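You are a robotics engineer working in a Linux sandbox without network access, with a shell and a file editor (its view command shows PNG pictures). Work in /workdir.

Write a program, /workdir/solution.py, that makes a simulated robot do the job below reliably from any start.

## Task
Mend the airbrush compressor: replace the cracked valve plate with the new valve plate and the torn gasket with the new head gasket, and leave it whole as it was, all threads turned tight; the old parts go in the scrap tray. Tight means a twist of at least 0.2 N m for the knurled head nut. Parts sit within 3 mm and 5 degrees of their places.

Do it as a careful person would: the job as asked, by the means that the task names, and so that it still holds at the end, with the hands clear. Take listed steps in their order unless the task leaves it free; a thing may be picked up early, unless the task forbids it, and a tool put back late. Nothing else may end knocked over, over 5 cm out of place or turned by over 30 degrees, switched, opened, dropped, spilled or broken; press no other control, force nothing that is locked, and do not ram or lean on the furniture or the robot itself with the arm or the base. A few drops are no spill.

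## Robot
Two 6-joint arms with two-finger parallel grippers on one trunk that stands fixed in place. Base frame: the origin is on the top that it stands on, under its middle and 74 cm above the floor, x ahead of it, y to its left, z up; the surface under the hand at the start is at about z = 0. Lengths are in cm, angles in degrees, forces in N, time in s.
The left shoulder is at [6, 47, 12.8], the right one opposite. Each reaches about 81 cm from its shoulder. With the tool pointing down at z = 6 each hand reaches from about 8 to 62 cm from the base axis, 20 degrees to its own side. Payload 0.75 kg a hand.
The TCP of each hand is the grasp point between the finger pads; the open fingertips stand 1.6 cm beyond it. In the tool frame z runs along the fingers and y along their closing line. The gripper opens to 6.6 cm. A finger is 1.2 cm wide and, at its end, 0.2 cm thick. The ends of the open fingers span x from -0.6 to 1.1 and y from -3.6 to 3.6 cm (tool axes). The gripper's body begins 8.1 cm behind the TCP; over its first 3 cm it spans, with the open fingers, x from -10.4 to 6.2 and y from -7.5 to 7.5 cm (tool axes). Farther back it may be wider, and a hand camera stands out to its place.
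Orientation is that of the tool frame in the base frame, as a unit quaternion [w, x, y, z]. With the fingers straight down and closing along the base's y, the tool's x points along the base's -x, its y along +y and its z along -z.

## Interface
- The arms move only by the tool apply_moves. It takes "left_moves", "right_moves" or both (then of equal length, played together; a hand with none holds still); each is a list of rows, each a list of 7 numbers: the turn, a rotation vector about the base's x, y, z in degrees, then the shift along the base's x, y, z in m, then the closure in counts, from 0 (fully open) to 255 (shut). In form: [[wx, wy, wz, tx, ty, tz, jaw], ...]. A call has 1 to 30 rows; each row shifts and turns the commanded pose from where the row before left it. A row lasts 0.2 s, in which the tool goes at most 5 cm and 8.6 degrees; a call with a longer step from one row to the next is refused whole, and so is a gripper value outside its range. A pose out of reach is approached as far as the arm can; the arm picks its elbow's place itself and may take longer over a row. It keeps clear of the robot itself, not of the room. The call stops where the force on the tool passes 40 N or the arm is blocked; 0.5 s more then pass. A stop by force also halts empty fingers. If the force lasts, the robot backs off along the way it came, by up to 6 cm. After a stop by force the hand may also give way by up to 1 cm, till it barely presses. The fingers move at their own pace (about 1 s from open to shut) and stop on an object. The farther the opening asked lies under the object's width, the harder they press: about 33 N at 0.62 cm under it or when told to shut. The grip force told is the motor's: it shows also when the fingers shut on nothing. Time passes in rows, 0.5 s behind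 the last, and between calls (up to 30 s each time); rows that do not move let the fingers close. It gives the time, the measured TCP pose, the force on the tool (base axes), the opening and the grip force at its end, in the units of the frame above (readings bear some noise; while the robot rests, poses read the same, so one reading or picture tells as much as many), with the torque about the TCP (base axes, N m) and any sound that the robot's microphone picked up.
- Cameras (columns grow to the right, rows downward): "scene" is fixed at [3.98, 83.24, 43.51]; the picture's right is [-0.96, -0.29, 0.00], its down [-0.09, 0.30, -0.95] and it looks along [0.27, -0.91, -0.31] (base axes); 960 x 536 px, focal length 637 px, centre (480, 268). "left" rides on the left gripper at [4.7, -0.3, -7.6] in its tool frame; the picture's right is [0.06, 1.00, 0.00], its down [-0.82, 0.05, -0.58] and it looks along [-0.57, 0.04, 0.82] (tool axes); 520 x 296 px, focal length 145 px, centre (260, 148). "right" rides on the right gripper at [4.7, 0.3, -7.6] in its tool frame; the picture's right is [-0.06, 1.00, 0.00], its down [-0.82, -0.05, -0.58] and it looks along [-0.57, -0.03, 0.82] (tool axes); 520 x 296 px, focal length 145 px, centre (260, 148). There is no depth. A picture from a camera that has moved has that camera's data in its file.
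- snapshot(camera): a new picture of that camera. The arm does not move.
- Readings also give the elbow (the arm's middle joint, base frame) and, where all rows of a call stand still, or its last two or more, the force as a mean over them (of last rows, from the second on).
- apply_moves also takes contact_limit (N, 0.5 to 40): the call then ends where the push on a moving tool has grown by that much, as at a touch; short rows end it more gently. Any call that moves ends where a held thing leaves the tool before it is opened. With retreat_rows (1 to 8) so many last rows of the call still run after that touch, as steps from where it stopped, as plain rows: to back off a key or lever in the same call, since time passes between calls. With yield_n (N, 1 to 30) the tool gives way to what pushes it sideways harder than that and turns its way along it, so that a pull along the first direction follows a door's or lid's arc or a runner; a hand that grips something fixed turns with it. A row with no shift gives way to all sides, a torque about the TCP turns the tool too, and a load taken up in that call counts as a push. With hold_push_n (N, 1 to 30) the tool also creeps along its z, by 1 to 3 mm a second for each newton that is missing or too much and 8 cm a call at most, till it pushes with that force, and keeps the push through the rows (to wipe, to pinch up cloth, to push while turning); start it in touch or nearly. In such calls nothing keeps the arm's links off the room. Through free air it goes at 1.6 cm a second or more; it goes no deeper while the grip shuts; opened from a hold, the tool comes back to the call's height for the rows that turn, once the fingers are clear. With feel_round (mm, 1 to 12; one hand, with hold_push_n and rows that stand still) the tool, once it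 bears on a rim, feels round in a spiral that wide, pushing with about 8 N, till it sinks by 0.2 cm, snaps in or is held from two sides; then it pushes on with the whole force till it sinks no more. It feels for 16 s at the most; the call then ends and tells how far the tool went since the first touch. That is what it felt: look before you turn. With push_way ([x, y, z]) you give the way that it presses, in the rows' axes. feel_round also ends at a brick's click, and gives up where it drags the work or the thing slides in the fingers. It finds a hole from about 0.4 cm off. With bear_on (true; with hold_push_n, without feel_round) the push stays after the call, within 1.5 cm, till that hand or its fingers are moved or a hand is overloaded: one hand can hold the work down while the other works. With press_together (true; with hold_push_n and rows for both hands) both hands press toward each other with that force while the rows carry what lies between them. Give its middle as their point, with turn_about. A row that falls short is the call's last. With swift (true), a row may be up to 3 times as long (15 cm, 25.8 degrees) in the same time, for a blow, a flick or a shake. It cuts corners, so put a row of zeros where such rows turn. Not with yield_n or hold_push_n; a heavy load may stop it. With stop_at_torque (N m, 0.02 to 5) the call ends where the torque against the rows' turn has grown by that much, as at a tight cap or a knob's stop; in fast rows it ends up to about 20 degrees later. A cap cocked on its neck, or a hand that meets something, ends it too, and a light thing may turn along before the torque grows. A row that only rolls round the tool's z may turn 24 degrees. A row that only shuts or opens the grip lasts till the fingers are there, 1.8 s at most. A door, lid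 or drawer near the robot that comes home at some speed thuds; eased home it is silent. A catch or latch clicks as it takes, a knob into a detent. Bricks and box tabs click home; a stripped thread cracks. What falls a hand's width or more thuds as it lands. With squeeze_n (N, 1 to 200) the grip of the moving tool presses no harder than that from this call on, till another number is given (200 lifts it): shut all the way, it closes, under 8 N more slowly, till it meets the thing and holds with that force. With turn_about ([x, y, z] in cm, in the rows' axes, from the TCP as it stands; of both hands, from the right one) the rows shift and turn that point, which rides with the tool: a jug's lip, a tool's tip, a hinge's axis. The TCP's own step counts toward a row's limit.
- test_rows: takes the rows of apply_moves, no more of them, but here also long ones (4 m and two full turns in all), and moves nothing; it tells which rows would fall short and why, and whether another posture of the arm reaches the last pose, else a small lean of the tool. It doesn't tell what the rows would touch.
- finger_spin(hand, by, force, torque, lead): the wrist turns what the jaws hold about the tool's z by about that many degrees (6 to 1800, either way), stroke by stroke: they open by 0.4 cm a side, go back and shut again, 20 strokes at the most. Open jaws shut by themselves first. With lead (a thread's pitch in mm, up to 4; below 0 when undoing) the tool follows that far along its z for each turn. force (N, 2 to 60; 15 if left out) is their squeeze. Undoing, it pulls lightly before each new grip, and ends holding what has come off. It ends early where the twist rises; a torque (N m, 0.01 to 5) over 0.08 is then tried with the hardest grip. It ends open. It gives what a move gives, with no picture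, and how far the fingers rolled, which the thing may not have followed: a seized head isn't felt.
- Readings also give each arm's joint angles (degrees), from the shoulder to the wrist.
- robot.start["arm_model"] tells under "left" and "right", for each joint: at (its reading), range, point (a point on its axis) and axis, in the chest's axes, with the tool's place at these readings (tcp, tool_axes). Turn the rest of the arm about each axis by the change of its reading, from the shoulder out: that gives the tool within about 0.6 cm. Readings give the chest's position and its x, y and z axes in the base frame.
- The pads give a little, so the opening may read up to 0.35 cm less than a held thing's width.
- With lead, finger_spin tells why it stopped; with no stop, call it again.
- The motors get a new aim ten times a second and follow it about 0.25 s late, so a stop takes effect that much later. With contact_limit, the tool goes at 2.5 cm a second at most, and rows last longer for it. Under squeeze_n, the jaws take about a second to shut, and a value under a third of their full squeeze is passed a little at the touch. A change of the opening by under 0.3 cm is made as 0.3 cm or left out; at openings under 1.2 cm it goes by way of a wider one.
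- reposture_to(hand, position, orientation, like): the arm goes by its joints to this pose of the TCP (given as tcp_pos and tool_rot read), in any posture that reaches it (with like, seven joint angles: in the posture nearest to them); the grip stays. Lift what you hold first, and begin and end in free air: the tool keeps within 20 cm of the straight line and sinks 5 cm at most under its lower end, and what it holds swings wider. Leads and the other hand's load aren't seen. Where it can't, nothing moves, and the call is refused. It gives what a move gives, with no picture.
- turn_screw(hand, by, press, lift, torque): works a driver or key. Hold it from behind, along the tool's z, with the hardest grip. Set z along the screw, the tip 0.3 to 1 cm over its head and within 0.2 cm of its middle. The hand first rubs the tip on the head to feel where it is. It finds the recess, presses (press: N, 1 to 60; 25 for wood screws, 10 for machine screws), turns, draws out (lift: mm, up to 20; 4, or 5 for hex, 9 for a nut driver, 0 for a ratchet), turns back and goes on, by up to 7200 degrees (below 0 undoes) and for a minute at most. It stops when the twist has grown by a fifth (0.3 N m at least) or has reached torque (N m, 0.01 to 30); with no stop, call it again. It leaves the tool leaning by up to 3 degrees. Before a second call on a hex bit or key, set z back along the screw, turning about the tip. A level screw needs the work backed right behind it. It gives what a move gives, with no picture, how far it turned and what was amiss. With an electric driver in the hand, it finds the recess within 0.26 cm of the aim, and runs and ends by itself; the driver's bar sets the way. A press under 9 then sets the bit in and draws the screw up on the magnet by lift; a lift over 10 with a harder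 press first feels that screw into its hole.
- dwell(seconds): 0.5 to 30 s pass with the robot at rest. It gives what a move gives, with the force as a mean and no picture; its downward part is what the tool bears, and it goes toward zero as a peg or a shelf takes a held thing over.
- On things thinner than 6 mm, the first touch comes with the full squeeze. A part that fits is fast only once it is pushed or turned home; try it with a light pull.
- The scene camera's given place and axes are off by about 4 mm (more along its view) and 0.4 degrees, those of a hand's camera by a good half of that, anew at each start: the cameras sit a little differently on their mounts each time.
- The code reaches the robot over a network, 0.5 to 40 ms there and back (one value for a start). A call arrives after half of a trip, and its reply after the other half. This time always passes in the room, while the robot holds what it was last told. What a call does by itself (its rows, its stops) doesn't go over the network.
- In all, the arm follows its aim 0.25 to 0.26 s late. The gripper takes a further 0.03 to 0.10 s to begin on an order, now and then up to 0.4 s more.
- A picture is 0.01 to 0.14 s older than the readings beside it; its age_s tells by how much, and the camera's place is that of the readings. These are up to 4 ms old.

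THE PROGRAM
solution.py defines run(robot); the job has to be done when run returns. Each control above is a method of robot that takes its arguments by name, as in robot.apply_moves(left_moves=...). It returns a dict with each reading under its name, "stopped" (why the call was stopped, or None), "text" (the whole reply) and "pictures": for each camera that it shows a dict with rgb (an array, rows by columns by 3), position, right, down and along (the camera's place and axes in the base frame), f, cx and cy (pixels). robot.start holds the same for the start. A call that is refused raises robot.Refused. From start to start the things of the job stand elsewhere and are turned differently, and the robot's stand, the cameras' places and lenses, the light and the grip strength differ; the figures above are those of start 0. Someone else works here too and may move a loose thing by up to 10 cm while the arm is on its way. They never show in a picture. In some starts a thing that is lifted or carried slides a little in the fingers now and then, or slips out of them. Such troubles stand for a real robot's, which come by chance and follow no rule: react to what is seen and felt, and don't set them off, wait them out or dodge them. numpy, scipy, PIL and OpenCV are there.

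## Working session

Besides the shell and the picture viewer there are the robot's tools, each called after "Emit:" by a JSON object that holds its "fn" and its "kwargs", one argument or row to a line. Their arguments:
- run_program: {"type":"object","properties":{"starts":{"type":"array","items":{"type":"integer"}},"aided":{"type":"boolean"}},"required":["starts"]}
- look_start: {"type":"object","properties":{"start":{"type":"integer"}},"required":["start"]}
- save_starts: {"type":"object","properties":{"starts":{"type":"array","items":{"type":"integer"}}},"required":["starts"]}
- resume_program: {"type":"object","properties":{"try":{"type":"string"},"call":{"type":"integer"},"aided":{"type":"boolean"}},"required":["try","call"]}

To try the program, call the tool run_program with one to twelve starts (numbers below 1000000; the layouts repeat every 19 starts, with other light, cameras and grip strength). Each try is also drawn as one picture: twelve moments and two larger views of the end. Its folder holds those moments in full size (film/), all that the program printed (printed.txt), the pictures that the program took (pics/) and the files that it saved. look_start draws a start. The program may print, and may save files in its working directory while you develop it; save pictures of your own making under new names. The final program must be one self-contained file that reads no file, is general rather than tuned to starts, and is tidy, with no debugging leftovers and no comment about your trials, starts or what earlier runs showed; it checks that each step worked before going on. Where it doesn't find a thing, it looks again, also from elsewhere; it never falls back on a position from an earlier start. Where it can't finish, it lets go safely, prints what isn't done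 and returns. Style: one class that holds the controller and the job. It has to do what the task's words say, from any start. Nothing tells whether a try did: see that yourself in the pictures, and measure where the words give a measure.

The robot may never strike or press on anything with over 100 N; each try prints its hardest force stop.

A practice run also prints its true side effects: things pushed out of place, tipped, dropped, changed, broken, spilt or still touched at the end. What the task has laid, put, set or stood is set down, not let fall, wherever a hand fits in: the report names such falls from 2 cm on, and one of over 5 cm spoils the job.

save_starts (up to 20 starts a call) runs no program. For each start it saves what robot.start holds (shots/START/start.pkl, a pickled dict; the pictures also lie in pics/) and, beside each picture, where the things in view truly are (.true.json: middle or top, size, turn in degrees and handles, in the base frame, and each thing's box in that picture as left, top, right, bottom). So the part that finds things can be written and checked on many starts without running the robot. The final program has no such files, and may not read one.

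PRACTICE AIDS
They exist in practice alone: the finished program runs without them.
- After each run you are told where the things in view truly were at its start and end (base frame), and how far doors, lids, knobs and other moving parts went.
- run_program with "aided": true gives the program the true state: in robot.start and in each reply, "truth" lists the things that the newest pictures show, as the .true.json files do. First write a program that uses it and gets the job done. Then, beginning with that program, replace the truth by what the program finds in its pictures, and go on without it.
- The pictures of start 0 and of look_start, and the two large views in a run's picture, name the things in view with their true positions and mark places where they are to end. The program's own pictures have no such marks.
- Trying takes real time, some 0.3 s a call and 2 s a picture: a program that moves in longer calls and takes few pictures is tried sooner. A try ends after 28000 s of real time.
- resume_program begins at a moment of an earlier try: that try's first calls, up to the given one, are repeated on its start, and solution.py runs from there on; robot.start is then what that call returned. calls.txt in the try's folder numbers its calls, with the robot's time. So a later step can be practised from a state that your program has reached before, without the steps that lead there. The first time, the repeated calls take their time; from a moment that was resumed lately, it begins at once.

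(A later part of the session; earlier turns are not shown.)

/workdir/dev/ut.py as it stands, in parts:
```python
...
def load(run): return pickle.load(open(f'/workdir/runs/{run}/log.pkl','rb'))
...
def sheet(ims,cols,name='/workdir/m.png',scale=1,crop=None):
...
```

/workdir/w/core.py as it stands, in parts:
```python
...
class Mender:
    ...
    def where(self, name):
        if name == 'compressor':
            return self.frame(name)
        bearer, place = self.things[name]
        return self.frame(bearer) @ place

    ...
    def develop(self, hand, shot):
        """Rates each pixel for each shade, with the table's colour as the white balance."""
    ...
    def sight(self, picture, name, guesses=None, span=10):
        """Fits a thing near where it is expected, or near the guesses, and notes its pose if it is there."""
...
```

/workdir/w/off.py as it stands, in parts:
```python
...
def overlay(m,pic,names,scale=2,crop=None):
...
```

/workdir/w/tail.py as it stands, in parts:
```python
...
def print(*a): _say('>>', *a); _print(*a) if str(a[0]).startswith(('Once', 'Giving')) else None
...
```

```bash
cd /workdir/runs && awk '/STEP 1/,/STEP 5/' 018_start0/trace.txt | grep -v sight | cut -c1-200
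```

```text
STEP 1 take the first nut off call 36 time 51.6
  travel 37 left [  30.61    5.45   22.55    0.      0.   -150.  ] miss [-0.08 -0.13 -0.39] [0.2  0.16 0.09]
  lower 43 calls 5 until 1.90 got 1.86 miss [-0.01 -0.02] [0.3  0.19 0.03] F [5.6, -8.5, 3.9]
  lower 49 calls 5 until 0.00 got -0.15 miss [0.02 0.05] [0.29 0.09 0.05] F [4.9, -9.8, 2.7]
  shut 51 first nut 2.34 22.3
  shut 55 first nut 2.46 22.6
  shut 59 first nut 2.44 22.2
  shut 63 first nut 2.46 22.3
  shut 67 first nut 2.48 23.2
  shut 71 first nut 2.46 21.8
  shut 75 first nut 2.48 22.0
  shut 79 first nut 2.48 22.2
  lift 84 calls 3 True [-0.02 -0.03  2.46] F [-6.1, 9.1, -4.4]
 route first nut park left park lean 4 to [22.5 17.   0. ] 159 cpu 0.0
  travel 85 left [30.59  5.41 22.69  3.44  2.04  0.  ] miss [-0.1   0.26  0.35] [-0.22 -0.16  0.5 ]
  lower 90 calls 4 until 2.20 got 1.66 miss [ 0.09 -0.06] [0.26 0.12 0.25] F [5.9, -8.1, 4.5]
  lower 96 calls 5 until 0.00 got 0.05 miss [-0.02  0.  ] [ 0.21 -0.18 -0.03] F [6.9, -11.4, 3.4]
  shut 97 first nut 2.31 33.2
  lift 100 calls 3 True [-0.16  0.15  2.57] F [-5.1, 9.1, -5.8]
  travel 102 left [  22.53   17.      5.22   -1.43   -3.66 -140.04] miss [ 0.21 -0.18  0.52] [-0.67 -0.22  0.03]
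  lower 113 calls 10 until -1.00 got 0.18 miss [0.08 0.03] [-0.51 -0.45  0.18] F [-0.8, 3.8, 20.1]
  lift 120 calls 6 True [ 0.05 -0.01  2.62] F [0.5, -0.9, -3.9]
>> Done: take the first nut off.
STEP 2 take the second nut off call 121 time 181.3
  travel 123 left [30.   44.18 28.    0.    0.    0.  ] miss [-0.33 -0.08 -0.28] [-0.12 -0.08 -0.58]
  travel 124 right [  28.56   -0.38   22.55    0.      0.   -150.  ] miss [ 0.01 -0.27  0.62] [ 0.89 -0.28  0.07]
  lower 129 calls 4 until 1.90 got 1.43 miss [0.02 0.05] [-0.89  0.44  0.01] F [6.1, 12.8, 4.0]
  lower 134 calls 4 until 0.00 got -0.06 miss [-0.01 -0.07] [-0.41  0.15  0.03] F [5.3, 14.2, 3.5]
  shut 136 second nut 2.49 22.7
  shut 140 second nut 2.48 22.2
  shut 144 second nut 2.49 22.5
  shut 148 second nut 2.49 22.7
  shut 152 second nut 2.49 22.1
  shut 156 second nut 2.33 22.7
  shut 160 second nut 2.48 22.4
  shut 164 second nut 2.48 22.6
  lift 169 calls 3 True [0.07 0.05 2.61] F [-5.0, -11.2, -6.2]
 route second nut park right park lean 8 to [ 19.5 -16.    0. ] 66 cpu 0.0
  travel 170 right [28.45 -0.56 22.72  7.2  -3.48  0.  ] miss [ 0.01  0.03 -0.49] [-0.45  0.1   0.33]
  lower 171 calls 0 until 2.20 got 2.23 miss [ 0.04 -0.01] [-0.47  0.07  0.29] F [4.2, 9.0, 2.3]
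  lower 177 calls 5 until 0.00 got -0.05 miss [ 0.01 -0.04] [-0.47  0.05  0.15] F [5.7, 9.7, 3.5]
  shut 178 second nut 2.31 33.1
  lift 181 calls 3 True [-0.17 -0.06  2.97] F [-3.9, -8.9, -4.4]
  travel 183 right [ 19.46 -16.21   5.25   6.88  -2.99   0.08] miss [0.26 0.06 0.47] [ 0.75 -0.32 -0.5 ]
  lower 194 calls 10 until -1.00 got 0.10 miss [0.01 0.  ] [ 0.35 -0.2   0.15] F [-2.3, -3.3, 15.7]
  lift 201 calls 6 True [-0.02  0.06  2.82] F [0.9, -0.2, -4.4]
>> Done: take the second nut off.
STEP 3 take the first sleeve off call 202 time 314.5
 route first sleeve park left park lean 0 to [15. 17.  0.] -73 cpu 0.0
  travel 203 right [ 30.   -44.18  28.     0.     0.     0.  ] miss [-0.4   0.08 -0.11] [0.19 0.05 0.7 ]
  travel 204 left [30.38  5.54 22.7   0.    0.    0.  ] miss [0.06 0.38 0.15] [-0.24 -0.24  0.29]
  lower 210 calls 5 until 2.10 got 1.77 miss [-0.09 -0.04] [ 0.5   0.28 -0.02] F [3.9, -7.9, 2.3]
  lower 219 calls 8 until 0.00 got 0.12 miss [0.05 0.01] [-0.39 -0.34  0.12] F [5.9, -6.7, 7.2]
  shut 220 first sleeve 1.48 32.7
  lift 227 calls 7 True [-0.2  -0.08  4.87] F [-6.4, 8.8, -3.7]
  travel 229 left [14.97 17.06  5.41 -0.6  -0.18  0.03] miss [ 0.29 -0.2   0.35] [-0.71 -0.25  0.3 ]
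  lower 242 calls 12 until -1.00 got -0.15 miss [-0.02  0.05] [ 0.01 -0.12  0.08] F [-1.8, 6.7, 21.7]
  lift 249 calls 6 True [-0.06 -0.07  2.69] F [-0.4, 0.7, -4.1]
>> Done: take the first sleeve off.
STEP 4 take the second sleeve off call 250 time 363.3
 route second sleeve park right park lean 4 to [ 10.5 -16.    0. ] 82 cpu 0.0
  travel 251 left [30.   44.18 28.    0.    0.    0.  ] miss [-0.28 -0.06 -0.09] [-0.09  0.23 -0.03]
  travel 252 right [28.53 -0.48 22.74  3.6  -1.74  0.  ] miss [ 0.12 -0.29  0.42] [ 0.01 -0.09 -0.01]
  lower 256 calls 3 until 2.10 got 2.17 miss [0.03 0.07] [-0.68  0.26 -0.02] F [6.6, 13.1, 3.8]
  lower 263 calls 6 until 0.00 got -0.00 miss [-0.01 -0.02] [ 0.08 -0.06 -0.  ] F [3.9, 11.3, 3.9]
  shut 264 second sleeve 1.45 33.2
  lift 270 calls 6 True [ 0.06 -0.05  4.83] F [-5.2, -11.4, -5.2]
  travel 272 right [ 10.53 -16.2    5.32   3.85  -0.54   0.11] miss [0.19 0.09 0.38] [ 0.7  -0.21 -0.15]
  lower 291 calls 18 until -1.00 got -0.23 miss [0.03 0.3 ] [ 1.49 -0.06 -0.16] F [-0.4, 1.6, 25.6]
REPLY 292 None ["right hand out of reach, approached as far as the arm can: row 1 (row 1: the arm can't take that pose from this posture; short by 0.0 cm and 3.0 degrees)"]
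  lift 299 calls 7 True [-0.02  0.05  2.58] F [0.8, 0.1, -4.2]
>> Done: take the second sleeve off.
STEP 5 take the head cover off call 300 time 416.0
```

```bash
cd /workdir/runs && cat > /workdir/w/calls.py <<'E'
import sys,pickle,numpy as np
np.set_printoptions(precision=2,suppress=True,linewidth=220)
L=pickle.load(open(f'/workdir/runs/{sys.argv[1]}/log.pkl','rb'))['log']; a,b=int(sys.argv[2]),int(sys.argv[3])
for n,k,kw,r in L:
    if a<=n<=b and k!='snapshot':
        h='left' if 'left_moves' in kw or kw.get('hand')=='left' else 'right'; rows=np.array(kw.get(h+'_moves',[[0]*7]))
        s=rows.sum(0)
        print(n,h[0],len(rows),'turn',s[:3],'shift',s[3:6]*100,int(rows[-1,6]),'| t %.1f'%r['time'],'p',r[h+'_tcp_pos'],'F',r[h+'_wrist_force'],'T',r[h+'_ft_torque'],'w',r[h+'_grip_width'],'j6',r[h+'_joint angles'][6],(r['stopped'] or '')[:70], r['text'] if len(sys.argv)>4 else '')
E
python3 /workdir/w/calls.py 018_start0 328 346;  python3 /workdir/w/calls.py 018_start0 441 463
```

```text
328 l 13 turn [ 0.92  0.14 -0.39] shift [-12.76  23.   -17.3 ] 255 | t 449.9 p [16.88, 26.18, 5.27] F [2.2, -1.6, 1.6] T [0.08, 0.0, -0.09] w 5.47 j6 -45.1  
330 l 2 turn [0. 0. 0.] shift [-0.21  0.09 -1.  ] 255 | t 450.9 p [16.69, 26.31, 4.35] F [0.9, -0.7, 3.3] T [0.12, -0.01, -0.12] w 5.47 j6 -44.7  
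331 l 2 turn [0.44 0.23 0.  ] shift [-0.09  0.   -1.  ] 255 | t 451.8 p [16.48, 26.29, 3.38] F [0.4, 0.4, 2.7] T [0.06, 0.04, -0.06] w 5.47 j6 -44.3  
332 l 2 turn [0. 0. 0.] shift [ 0.25  0.11 -0.84] 255 | t 452.8 p [16.59, 26.27, 2.53] F [-0.7, -1.3, 2.6] T [0.06, 0.04, 0.09] w 5.47 j6 -44.3  
333 l 2 turn [0. 0. 0.] shift [-0.02  0.03 -0.46] 255 | t 453.7 p [16.61, 26.24, 2.01] F [-0.3, -1.5, 2.1] T [0.07, 0.02, 0.09] w 5.47 j6 -44.3  
334 l 2 turn [0. 0. 0.] shift [-0.04  0.05 -0.23] 255 | t 454.6 p [16.57, 26.31, 1.79] F [0.7, -0.8, 1.6] T [0.07, 0.03, 0.03] w 5.47 j6 -44.3  
335 l 2 turn [0. 0. 0.] shift [-0.01  0.   -0.15] 255 | t 455.6 p [16.53, 26.36, 1.66] F [0.5, -0.5, 3.2] T [0.05, 0.03, 0.03] w 5.47 j6 -44.3  
336 l 2 turn [0. 0. 0.] shift [ 0.01 -0.03 -0.15] 255 | t 456.5 p [16.58, 26.33, 1.51] F [1.1, -1.6, 4.6] T [0.13, 0.13, 0.03] w 5.47 j6 -44.3  
337 l 2 turn [0. 0. 0.] shift [-0.02 -0.01 -0.15] 255 | t 457.4 p [16.58, 26.33, 1.51] F [-0.8, 0.4, 11.9] T [0.27, 0.29, -0.02] w 5.47 j6 -44.3  
338 l 2 turn [0. 0. 0.] shift [-0.02 -0.01 -0.15] 255 | t 458.4 p [16.58, 26.33, 1.51] F [0.2, 0.8, 16.2] T [0.33, 0.44, -0.04] w 5.47 j6 -44.3  
339 l 2 turn [0. 0. 0.] shift [-0.02 -0.01 -0.15] 255 | t 459.3 p [16.58, 26.33, 1.51] F [-1.1, 0.7, 21.3] T [0.46, 0.59, -0.03] w 5.47 j6 -44.3  
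340 l 2 turn [0. 0. 0.] shift [-0.02 -0.01 -0.15] 255 | t 460.2 p [16.59, 26.34, 1.51] F [-2.5, 6.4, 31.0] T [0.53, 0.85, -0.03] w 5.49 j6 -44.3  
341 l 1 turn [0. 0. 0.] shift [0. 0. 0.] 0 | t 461.2 p [17.07, 26.22, 1.57] F [3.4, 5.7, 23.1] T [0.36, 0.61, -0.12] w 6.53 j6 -44.4  
342 l 2 turn [0. 0. 0.] shift [0.  0.  0.7] 0 | t 462.1 p [16.64, 26.46, 1.53] F [1.9, -1.6, 0.5] T [-0.07, -0.08, -0.09] w 6.58 j6 -44.4  
343 l 2 turn [0. 0. 0.] shift [ 0.52 -0.06  0.7 ] 0 | t 463.1 p [16.66, 26.86, 1.72] F [-1.2, 0.5, -3.4] T [-0.02, -0.03, 0.08] w 6.58 j6 -44.9  
344 l 2 turn [-1.42 -0.91 -0.01] shift [ 0.29 -0.45  0.7 ] 0 | t 464.0 p [16.95, 26.38, 2.47] F [-0.3, 0.3, -3.5] T [-0.09, 0.02, 0.08] w 6.58 j6 -45.1  
345 l 2 turn [0. 0. 0.] shift [ 0.09 -0.11  0.7 ] 0 | t 464.9 p [17.0, 26.23, 3.1] F [-1.1, -0.2, -3.7] T [-0.09, -0.02, 0.08] w 6.58 j6 -45.1  
346 l 2 turn [0. 0. 0.] shift [0.08 0.   0.7 ] 0 | t 465.9 p [17.07, 26.18, 3.82] F [-0.5, -0.2, -3.8] T [-0.06, -0.04, 0.1] w 6.58 j6 -45.2  
441 r 7 turn [-0.06 -0.04  0.5 ] shift [ 0.45 -0.43 -8.51] 255 | t 564.7 p [33.81, -31.41, 6.04] F [1.6, 1.5, 1.3] T [-0.09, 0.04, -0.04] w 5.69 j6 -141.3  
443 r 2 turn [-0.92 -1.72  0.05] shift [ 0.16 -0.96 -1.  ] 255 | t 565.7 p [33.84, -32.24, 5.0] F [0.2, 1.0, 3.0] T [0.0, 0.08, -0.12] w 5.69 j6 -141.8  
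444 r 2 turn [-0.49 -0.73  0.04] shift [-0.2   0.44 -1.  ] 255 | t 566.6 p [33.9, -32.21, 3.95] F [0.9, -0.7, 2.3] T [0.06, 0.08, 0.05] w 5.69 j6 -141.6  
445 r 2 turn [0. 0. 0.] shift [-0.25  0.42 -0.88] 255 | t 567.6 p [33.51, -31.74, 3.05] F [1.8, 0.1, 1.0] T [-0.03, 0.09, 0.12] w 5.69 j6 -141.0  
446 r 2 turn [0. 0. 0.] shift [ 0.02  0.09 -0.47] 255 | t 568.5 p [33.54, -31.65, 2.56] F [1.4, -1.6, 1.8] T [-0.05, 0.03, 0.12] w 5.69 j6 -141.0  
447 r 2 turn [0. 0. 0.] shift [ 0.    0.03 -0.25] 255 | t 569.5 p [33.57, -31.58, 2.38] F [0.2, 0.2, 3.3] T [-0.03, 0.07, 0.12] w 5.69 j6 -141.0  
448 r 2 turn [0. 0. 0.] shift [-0.02 -0.02 -0.17] 255 | t 570.4 p [33.49, -31.59, 2.2] F [0.8, -0.5, 3.4] T [-0.04, 0.06, 0.1] w 5.69 j6 -141.0  
449 r 2 turn [0. 0. 0.] shift [ 0.04 -0.01 -0.15] 255 | t 571.3 p [33.5, -31.58, 2.16] F [-0.4, -1.0, 7.6] T [-0.29, -0.02, 0.05] w 5.69 j6 -141.0  
450 r 2 turn [0. 0. 0.] shift [ 0.48 -1.04 -0.15] 255 | t 572.3 p [33.59, -31.75, 2.15] F [-0.9, 4.6, 9.7] T [-0.35, 0.12, -0.11] w 5.69 j6 -142.1  
451 r 2 turn [-0.06  0.03 -0.3 ] shift [-0.04  0.1  -0.15] 255 | t 573.2 p [33.6, -31.75, 2.15] F [-2.0, 3.5, 12.6] T [-0.38, 0.16, -0.06] w 5.69 j6 -142.1  
452 r 2 turn [-0.05  0.02 -0.24] shift [-0.04  0.1  -0.15] 255 | t 574.1 p [33.6, -31.75, 2.13] F [-1.3, 2.0, 18.4] T [-0.5, 0.54, 0.19] w 5.69 j6 -142.1  
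453 r 2 turn [-0.05  0.02 -0.24] shift [-0.04  0.1  -0.15] 255 | t 575.1 p [33.61, -31.75, 2.13] F [-5.9, -0.4, 18.5] T [-0.13, 0.11, 0.19] w 5.69 j6 -142.0  
454 r 2 turn [-0.04  0.02 -0.18] shift [-0.05  0.1  -0.15] 255 | t 576.0 p [33.61, -31.75, 2.12] F [-5.4, -3.1, 24.6] T [0.07, 0.22, 0.27] w 5.69 j6 -142.0  
455 r 2 turn [-0.04  0.02 -0.18] shift [-0.05  0.1  -0.15] 255 | t 577.0 p [33.61, -31.75, 2.12] F [-3.5, -0.9, 27.4] T [-0.17, 0.43, 0.52] w 5.69 j6 -141.9  
456 r 2 turn [-0.04  0.02 -0.18] shift [-0.05  0.1  -0.15] 255 | t 577.9 p [33.62, -31.74, 2.11] F [-6.7, -5.0, 31.6] T [-0.24, 0.42, 0.58] w 5.69 j6 -141.8  
457 r 1 turn [0. 0. 0.] shift [0. 0. 0.] 4 | t 578.8 p [33.79, -31.36, 2.12] F [-3.7, -1.6, 28.4] T [-0.95, 0.39, -0.05] w 6.5 j6 -140.2  
458 r 2 turn [0. 0. 0.] shift [0.  0.  0.7] 4 | t 579.8 p [33.78, -31.38, 2.13] F [-2.3, 0.4, 12.3] T [-0.33, 0.04, 0.03] w 6.43 j6 -140.2  
459 r 2 turn [0. 0. 0.] shift [0.01 0.01 0.7 ] 4 | t 580.7 p [33.55, -31.71, 2.13] F [-1.3, 0.0, 1.1] T [0.06, -0.11, 0.01] w 6.5 j6 -140.2  
460 r 2 turn [0. 0. 0.] shift [0.17 0.24 0.7 ] 4 | t 581.6 p [33.48, -31.74, 2.43] F [-2.1, -1.3, -1.8] T [0.07, -0.13, -0.01] w 6.48 j6 -139.8  
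461 r 2 turn [ 0.75 -1.3  -0.26] shift [0.22 0.26 0.7 ] 4 | t 582.6 p [33.77, -31.59, 2.98] F [3.2, 0.6, -3.2] T [-0.04, 0.09, 0.12] w 6.48 j6 -139.7  
462 r 2 turn [0. 0. 0.] shift [0.02 0.16 0.7 ] 4 | t 583.5 p [33.67, -31.57, 3.49] F [-0.1, 0.4, -4.1] T [0.01, -0.09, 0.08] w 6.48 j6 -139.2  
463 r 2 turn [ 0.07 -0.03  0.32] shift [0.09 0.15 0.7 ] 4 | t 584.4 p [33.78, -31.49, 4.26] F [0.0, -1.6, -4.9] T [0.05, -0.05, 0.03] w 6.48 j6 -138.9  
```

```bash
cd /workdir/w && cat > rp.py <<'E'
"""replay helper: load(run) -> log; at(run,n) -> (mender, picture)"""
from off import *
import copy
_c={}
def load(run):
    if run not in _c: _c[run]=pickle.load(open(f'/workdir/runs/{run}/log.pkl','rb'))
    return _c[run]
def at(run,n,cls=Spy):
    L=load(run); s=L['shots'][n]; m=cls.__new__(cls); m.__dict__.update(copy.deepcopy(s['mem'])); m.matches=[]
    import glob
    off=min(k for k,*_ in L['log'])-1
    f=glob.glob(f'/workdir/runs/{run}/pics/{n:03d}_{s["hand"]}.png') 
    shot=dict(L['shots'][-n]); shot['rgb']=np.array(Image.open(f[0]).convert('RGB'))
    m.reading=[r for k,_,_,r in L['log'] if k==n][0]
    p=m.develop(s['hand'],shot); p['truth']=s['truth']; return m,p
E
cat > t4.py <<'E'
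from rp import *
ims=[]
for n in (440,485,529):
    m,p=at('018_start0',n); print(m.where('scrap tray')[:3,3]); ims.append(overlay(m,p,['scrap tray'],1.5)); m.sight(p,'scrap tray'); print(m.matches,m.where('scrap tray')[:3,3]); ims.append(overlay(m,p,['scrap tray'],1.5))
sheet(ims,2) 
E
sed -n 1,30p /workdir/dev/ut.py; python3 t4.py
```

```text
import pickle,numpy as np,cv2
from PIL import Image
from scipy.spatial.transform import Rotation as Rot
np.set_printoptions(precision=2,suppress=True,linewidth=200)
def R_of(q): return Rot.from_quat([q[1],q[2],q[3],q[0]]).as_matrix()
def rv(v): return Rot.from_rotvec(v,degrees=True).as_matrix()
def vr(R): return Rot.from_matrix(R).as_rotvec(degrees=True)
def load(run): return pickle.load(open(f'/workdir/runs/{run}/log.pkl','rb'))
def snaps(run): return [e for e in load(run) if e['kind']=='snap']
def pic(e): return e['r']['pictures'][e['cam']]
def sheet(ims,cols,name='/workdir/m.png',scale=1,crop=None):
    out=[]
    for im in ims:
        if crop: im=im[crop[1]:crop[3],crop[0]:crop[2]]
        if scale!=1: im=cv2.resize(im,None,fx=scale,fy=scale,interpolation=cv2.INTER_CUBIC if scale>1 else cv2.INTER_AREA)
        out.append(im)
    h=max(i.shape[0] for i in out); w=max(i.shape[1] for i in out)
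    W=np.zeros((h*((len(out)+cols-1)//cols),w*cols,3),np.uint8)
    for i,im in enumerate(out): W[i//cols*h:i//cols*h+im.shape[0],i%cols*w:i%cols*w+im.shape[1]]=im
    Image.fromarray(W).save(name)Traceback (most recent call last):
  File "/workdir/w/t4.py", line 4, in <module>
    m,p=at('018_start0',n); print(m.where('scrap tray')[:3,3]); ims.append(overlay(m,p,['scrap tray'],1.5)); m.sight(p,'scrap tray'); print(m.matches,m.where('scrap tray')[:3,3]); ims.append(overlay(m,p,['scrap tray'],1.5))
        ~~^^^^^^^^^^^^^^^^
  File "/workdir/w/rp.py", line 13, in at
    shot=dict(L['shots'][-n]); shot['rgb']=np.array(Image.open(f[0]).convert('RGB'))
                                                               ~^^^
IndexError: list index out of range
```

```bash
cd /workdir/runs; ls 018_start0/pics | wc -l; ls 018_start0/pics | head -12 | tr '\n' ' '; ls 018_start0/pics | tail -8| tr '\n' ' '; head -5 018_start0/calls.txt; python3 -c "
import pickle; L=pickle.load(open('018_start0/log.pkl','rb')); print(sorted(k for k in L['shots'] if k>0)[:10], len([k for k in L['shots'] if k>0]))"
```

```text
226
000_left.json 000_left.png 000_right.json 000_right.png 000_scene.json 000_scene.png 004_left.json 004_left.png 007_left.json 007_left.png 009_left.json 009_left.png 891_right.json 891_right.png 893_right.json 893_right.png 895_right.json 895_right.png 915_right.json 915_right.png 1 1.8 s reposture_to
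2 3.5 s reposture_to
3 4.4 s apply_moves
4 4.4 s snapshot
5 5.8 s apply_moves
[4, 6, 8, 10, 12, 14, 17, 19, 21, 23] 110
```

```bash
cd /workdir/runs; ls 018_start0/pics | grep png | tr '\n' ' '; python3 -c "
import pickle; L=pickle.load(open('018_start0/log.pkl','rb')); print(sorted(k for k in L['shots'] if k>0))"
```

```text
000_left.png 000_right.png 000_scene.png 004_left.png 007_left.png 009_left.png 011_right.png 013_right.png 016_right.png 020_right.png 022_right.png 025_right.png 028_right.png 030_right.png 034_left.png 037_left.png 039_left.png 042_left.png 044_left.png 047_left.png 053_left.png 107_left.png 112_left.png 123_left.png 126_left.png 145_left.png 150_right.png 156_right.png 203_right.png 204_right.png 214_right.png 216_right.png 235_right.png 239_left.png 245_left.png 263_left.png 265_left.png 286_left.png 289_right.png 294_right.png 308_right.png 310_right.png 339_right.png 342_left.png 350_left.png 367_left.png 369_left.png 388_left.png 390_left.png 399_left.png 421_left.png 423_left.png 446_left.png 449_right.png 464_right.png 482_right.png 484_right.png 486_right.png 509_right.png 511_right.png 520_right.png 529_right.png 531_right.png 533_right.png 555_right.png 557_right.png 565_right.png 574_right.png 576_right.png 578_right.png 596_right.png 598_right.png 607_right.png 617_right.png 619_right.png 621_right.png 644_right.png 646_right.png 654_right.png 664_right.png 666_right.png 669_right.png 686_right.png 688_right.png 696_right.png 706_right.png 708_right.png 711_right.png 732_right.png 734_right.png 743_right.png 752_right.png 754_right.png 757_right.png 780_right.png 782_right.png 790_right.png 799_right.png 801_right.png 804_right.png 825_right.png 827_right.png 836_right.png 846_right.png 848_right.png 850_right.png 871_right.png 873_right.png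 881_right.png 891_right.png 893_right.png 895_right.png 915_right.png [4, 6, 8, 10, 12, 14, 17, 19, 21, 23, 25, 28, 30, 32, 34, 36, 38, 44, 86, 91, 101, 103, 121, 125, 130, 171, 172, 182, 184, 202, 205, 211, 228, 230, 250, 253, 257, 271, 273, 300, 303, 311, 327, 329, 347, 349, 358, 379, 381, 403, 406, 420, 438, 440, 442, 464, 466, 474, 483, 485, 487, 508, 510, 518, 527, 529, 531, 548, 550, 559, 569, 571, 573, 595, 597, 605, 615, 617, 619, 636, 638, 646, 656, 658, 660, 681, 683, 692, 701, 703, 705, 728, 730, 738, 747, 749, 751, 772, 774, 783, 793, 795, 797, 817, 819, 827, 837, 839, 841, 860]
```

```bash
cd /workdir/w && python3 - <<'E'
s=open('rp.py').read()
s=s.replace('''    off=min(k for k,*_ in L['log'])-1
    f=glob.glob(f'/workdir/runs/{run}/pics/{n:03d}_{s["hand"]}.png') 
''','''    ks=sorted(k for k in L['shots'] if k>0); fs=sorted((f for f in glob.glob(f'/workdir/runs/{run}/pics/*.png') if 'scene' not in f),key=lambda f:int(f.split('/')[-1].split('_')[0]))
    f=[fs[len(fs)-len(ks)+ks.index(n)]]; assert s['hand'] in f[0],f
''')
open('rp.py','w').write(s)
E
python3 t4.py
```

```text
Traceback (most recent call last):
  File "/workdir/w/t4.py", line 4, in <module>
    m,p=at('018_start0',n); print(m.where('scrap tray')[:3,3]); ims.append(overlay(m,p,['scrap tray'],1.5)); m.sight(p,'scrap tray'); print(m.matches,m.where('scrap tray')[:3,3]); ims.append(overlay(m,p,['scrap tray'],1.5))
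        ~~^^^^^^^^^^^^^^^^
  File "/workdir/w/rp.py", line 15, in at
    p=m.develop(s['hand'],shot); p['truth']=s['truth']; return m,p
  File "/workdir/w/core.py", line 363, in develop
    return dict(hand=hand, joints=self.joints(hand), pose=place, mount=inv(self.read_pose(hand)) @ place,
                                  ~~~~~~~~~~~^^^^^^
  File "/workdir/w/core.py", line 231, in joints
    return np.array(self.reading[hand + '_joint angles'], float)[JOINTS]
                    ~~~~~~~~~~~~^^^^^^^^^^^^^^^^^^^^^^^^
KeyError: 'right_joint angles'
```

View /workdir/m.png

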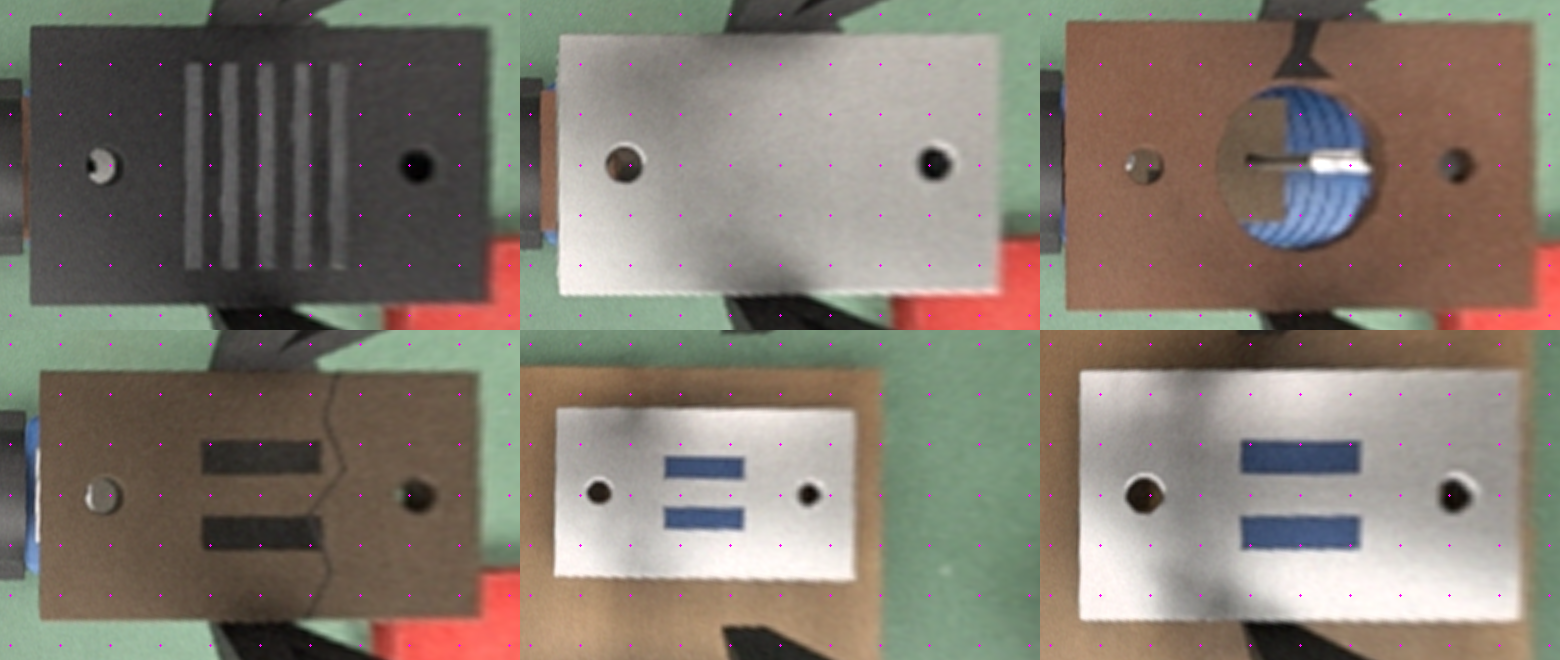

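```bash
cd /workdir/w && sed -i '/m.reading=\[r for k/d' rp.py && python3 t4.py
```

```text
[ 33.96 -28.27  -0.37]
[np.float64(0.22), np.float64(0.22), np.float64(0.63), np.float64(0.22)] [ 34.22 -28.75  -4.6 ]
[ 34.22 -28.75  -4.6 ]
[np.float64(0.39), np.float64(0.42), np.float64(0.32), np.float64(0.36)] [ 33.56 -29.01  -4.65]
[ 33.56 -29.01  -4.65]
[np.float64(0.34), np.float64(0.63)] [ 32.52 -29.3   -4.88]
```

View /workdir/m.png

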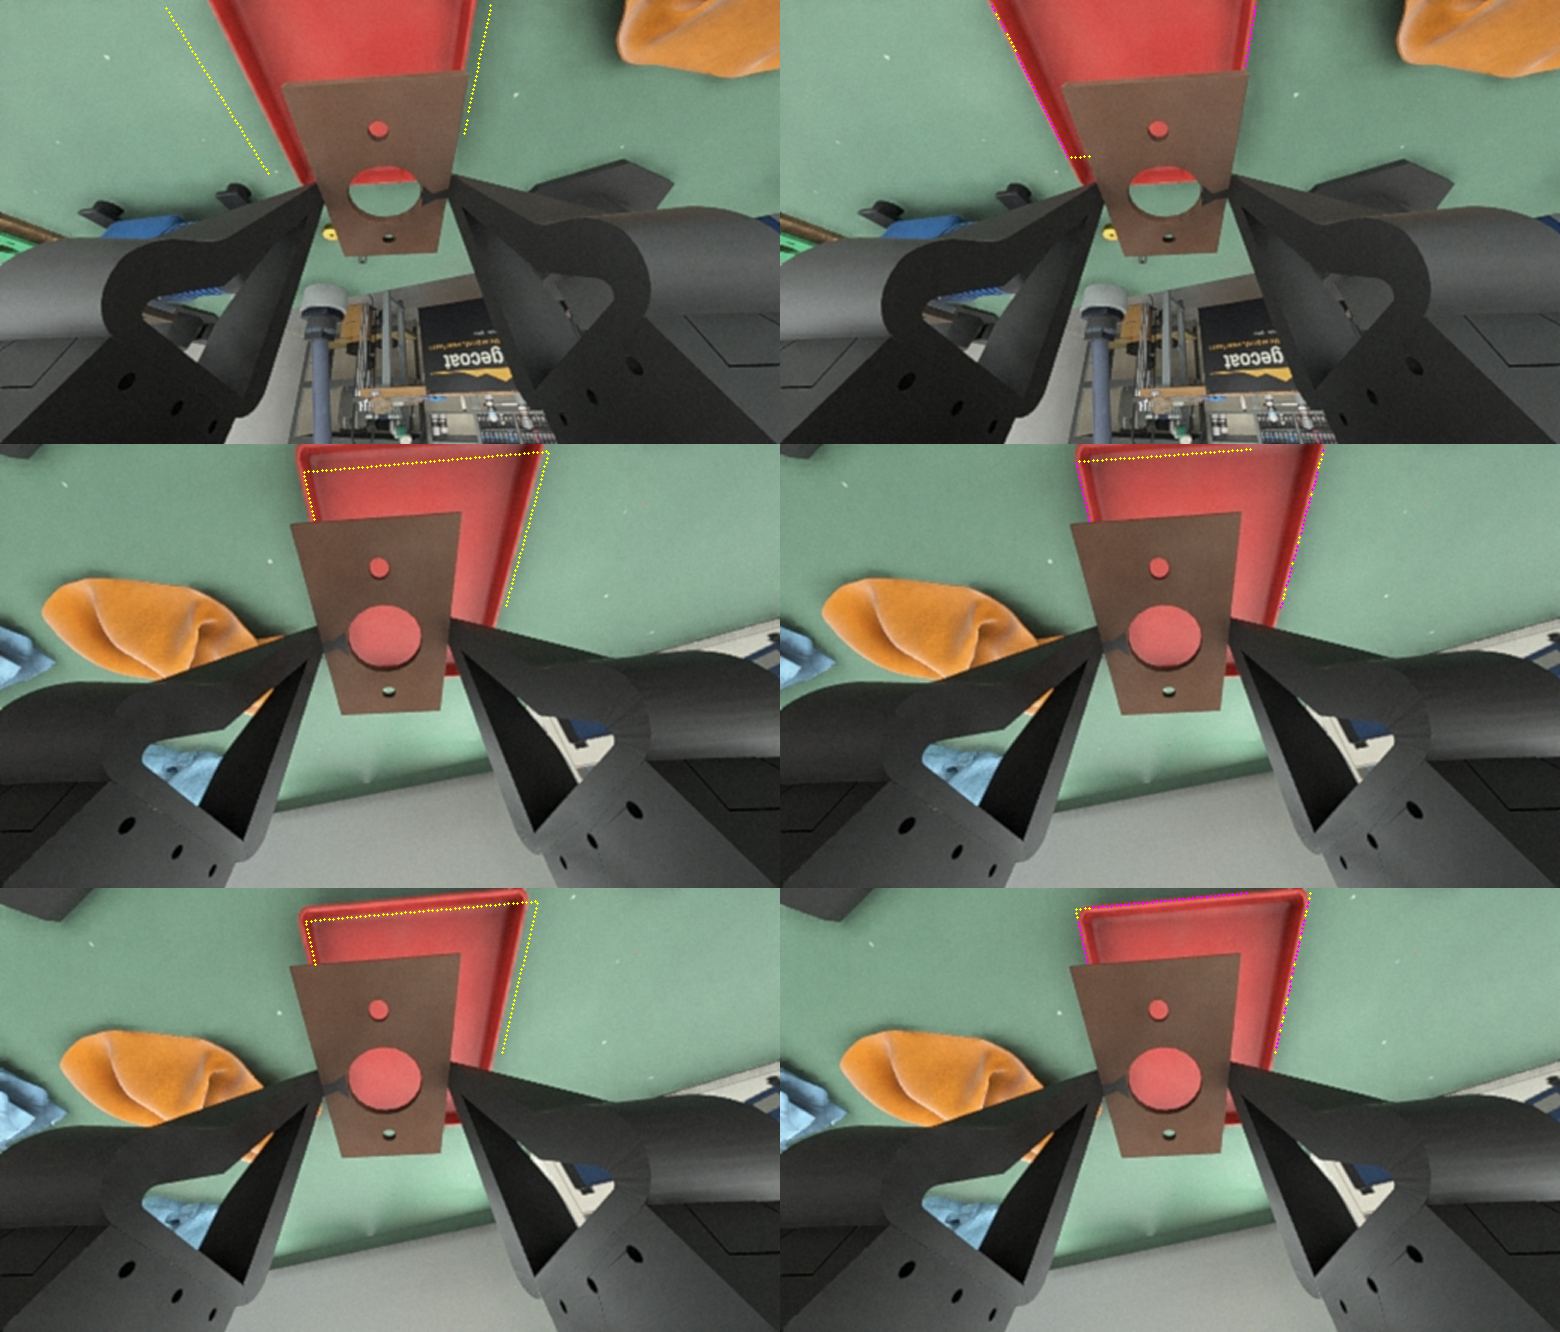

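```bash
cd /workdir && python3 - <<'E'
import json,glob
for s in range(19):
    seen={}
    for f in glob.glob(f'shots/{s}/pics/*.true.json')+glob.glob(f'shots/{s}/*.true.json'):
        d=json.load(open(f)); d=d if isinstance(d,list) else d.get('things',d)
        for t in d: seen[t['name']]=t
    t=seen.get('scrap tray'); print(s,t and {k:t[k] for k in t if k not in('name','box')})
print(sorted(seen))
E
```

```text
0 {'centre': [35.2, -29.5, 1.3], 'size': [15.0, 19.0, 2.5], 'yaw': -111.0, 'tilt': 0, 'foot_top_z': [0.0, 2.5]}
1 {'centre': [33.6, -28.1, 1.3], 'size': [15.0, 19.0, 2.5], 'yaw': -87.0, 'tilt': 0, 'foot_top_z': [0.0, 2.5]}
2 {'centre': [30.9, -28.5, 1.3], 'size': [15.0, 19.0, 2.5], 'yaw': -78.0, 'tilt': 0, 'foot_top_z': [0.0, 2.5]}
3 {'centre': [25.5, -28.1, 1.3], 'size': [15.0, 19.0, 2.5], 'yaw': -82.0, 'tilt': 0, 'foot_top_z': [0.0, 2.5]}
4 {'centre': [29.7, -32.2, 1.3], 'size': [15.0, 19.0, 2.5], 'yaw': -94.0, 'tilt': 0, 'foot_top_z': [0.0, 2.5]}
5 {'centre': [34.9, -29.4, 1.3], 'size': [15.0, 19.0, 2.5], 'yaw': -101.0, 'tilt': 0, 'foot_top_z': [0.0, 2.5]}
6 {'centre': [28.4, -33.1, 1.3], 'size': [15.0, 19.0, 2.5], 'yaw': -81.0, 'tilt': 0, 'foot_top_z': [0.0, 2.5]}
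7 None
8 {'centre': [34.8, -29.7, 1.3], 'size': [15.0, 19.0, 2.5], 'yaw': -83.0, 'tilt': 0, 'foot_top_z': [0.0, 2.5]}
9 {'centre': [33.8, -24.6, 1.3], 'size': [15.0, 19.0, 2.5], 'yaw': -79.0, 'tilt': 0, 'foot_top_z': [0.0, 2.5]}
10 None
11 {'centre': [31.4, -30.1, 1.3], 'size': [15.0, 19.0, 2.5], 'yaw': -101.0, 'tilt': 0, 'foot_top_z': [0.0, 2.5]}
12 {'centre': [35.2, -30.1, 1.3], 'size': [15.0, 19.0, 2.5], 'yaw': -68.0, 'tilt': 0, 'foot_top_z': [0.0, 2.5]}
13 {'centre': [34.1, -32.4, 1.3], 'size': [15.0, 19.0, 2.5], 'yaw': -104.0, 'tilt': 0, 'foot_top_z': [0.0, 2.5]}
14 {'centre': [34.3, -33.9, 1.3], 'size': [15.0, 19.0, 2.5], 'yaw': -82.0, 'tilt': 0, 'foot_top_z': [0.0, 2.5]}
15 {'centre': [31.8, -24.3, 1.3], 'size': [15.0, 19.0, 2.5], 'yaw': -110.0, 'tilt': 0, 'foot_top_z': [0.0, 2.5]}
16 {'centre': [29.9, -30.4, 1.3], 'size': [15.0, 19.0, 2.5], 'yaw': -116.0, 'tilt': 0, 'foot_top_z': [0.0, 2.5]}
17 {'centre': [33.5, -24.6, 1.3], 'size': [15.0, 19.0, 2.5], 'yaw': -87.0, 'tilt': 0, 'foot_top_z': [0.0, 2.5]}
18 {'centre': [31.3, -24.2, 1.3], 'size': [15.0, 19.0, 2.5], 'yaw': -118.0, 'tilt': 0, 'foot_top_z': [0.0, 2.5]}
['airbrush compressor', 'compressor leaflet', 'cracked valve plate', 'cylinder head', 'head cover', 'head gasket', 'knurled head nut', 'polishing cloth', 'scrap tray', 'scrap tray inside', 'spacer sleeve', 'spares board', 'torn gasket', 'valve plate']
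```

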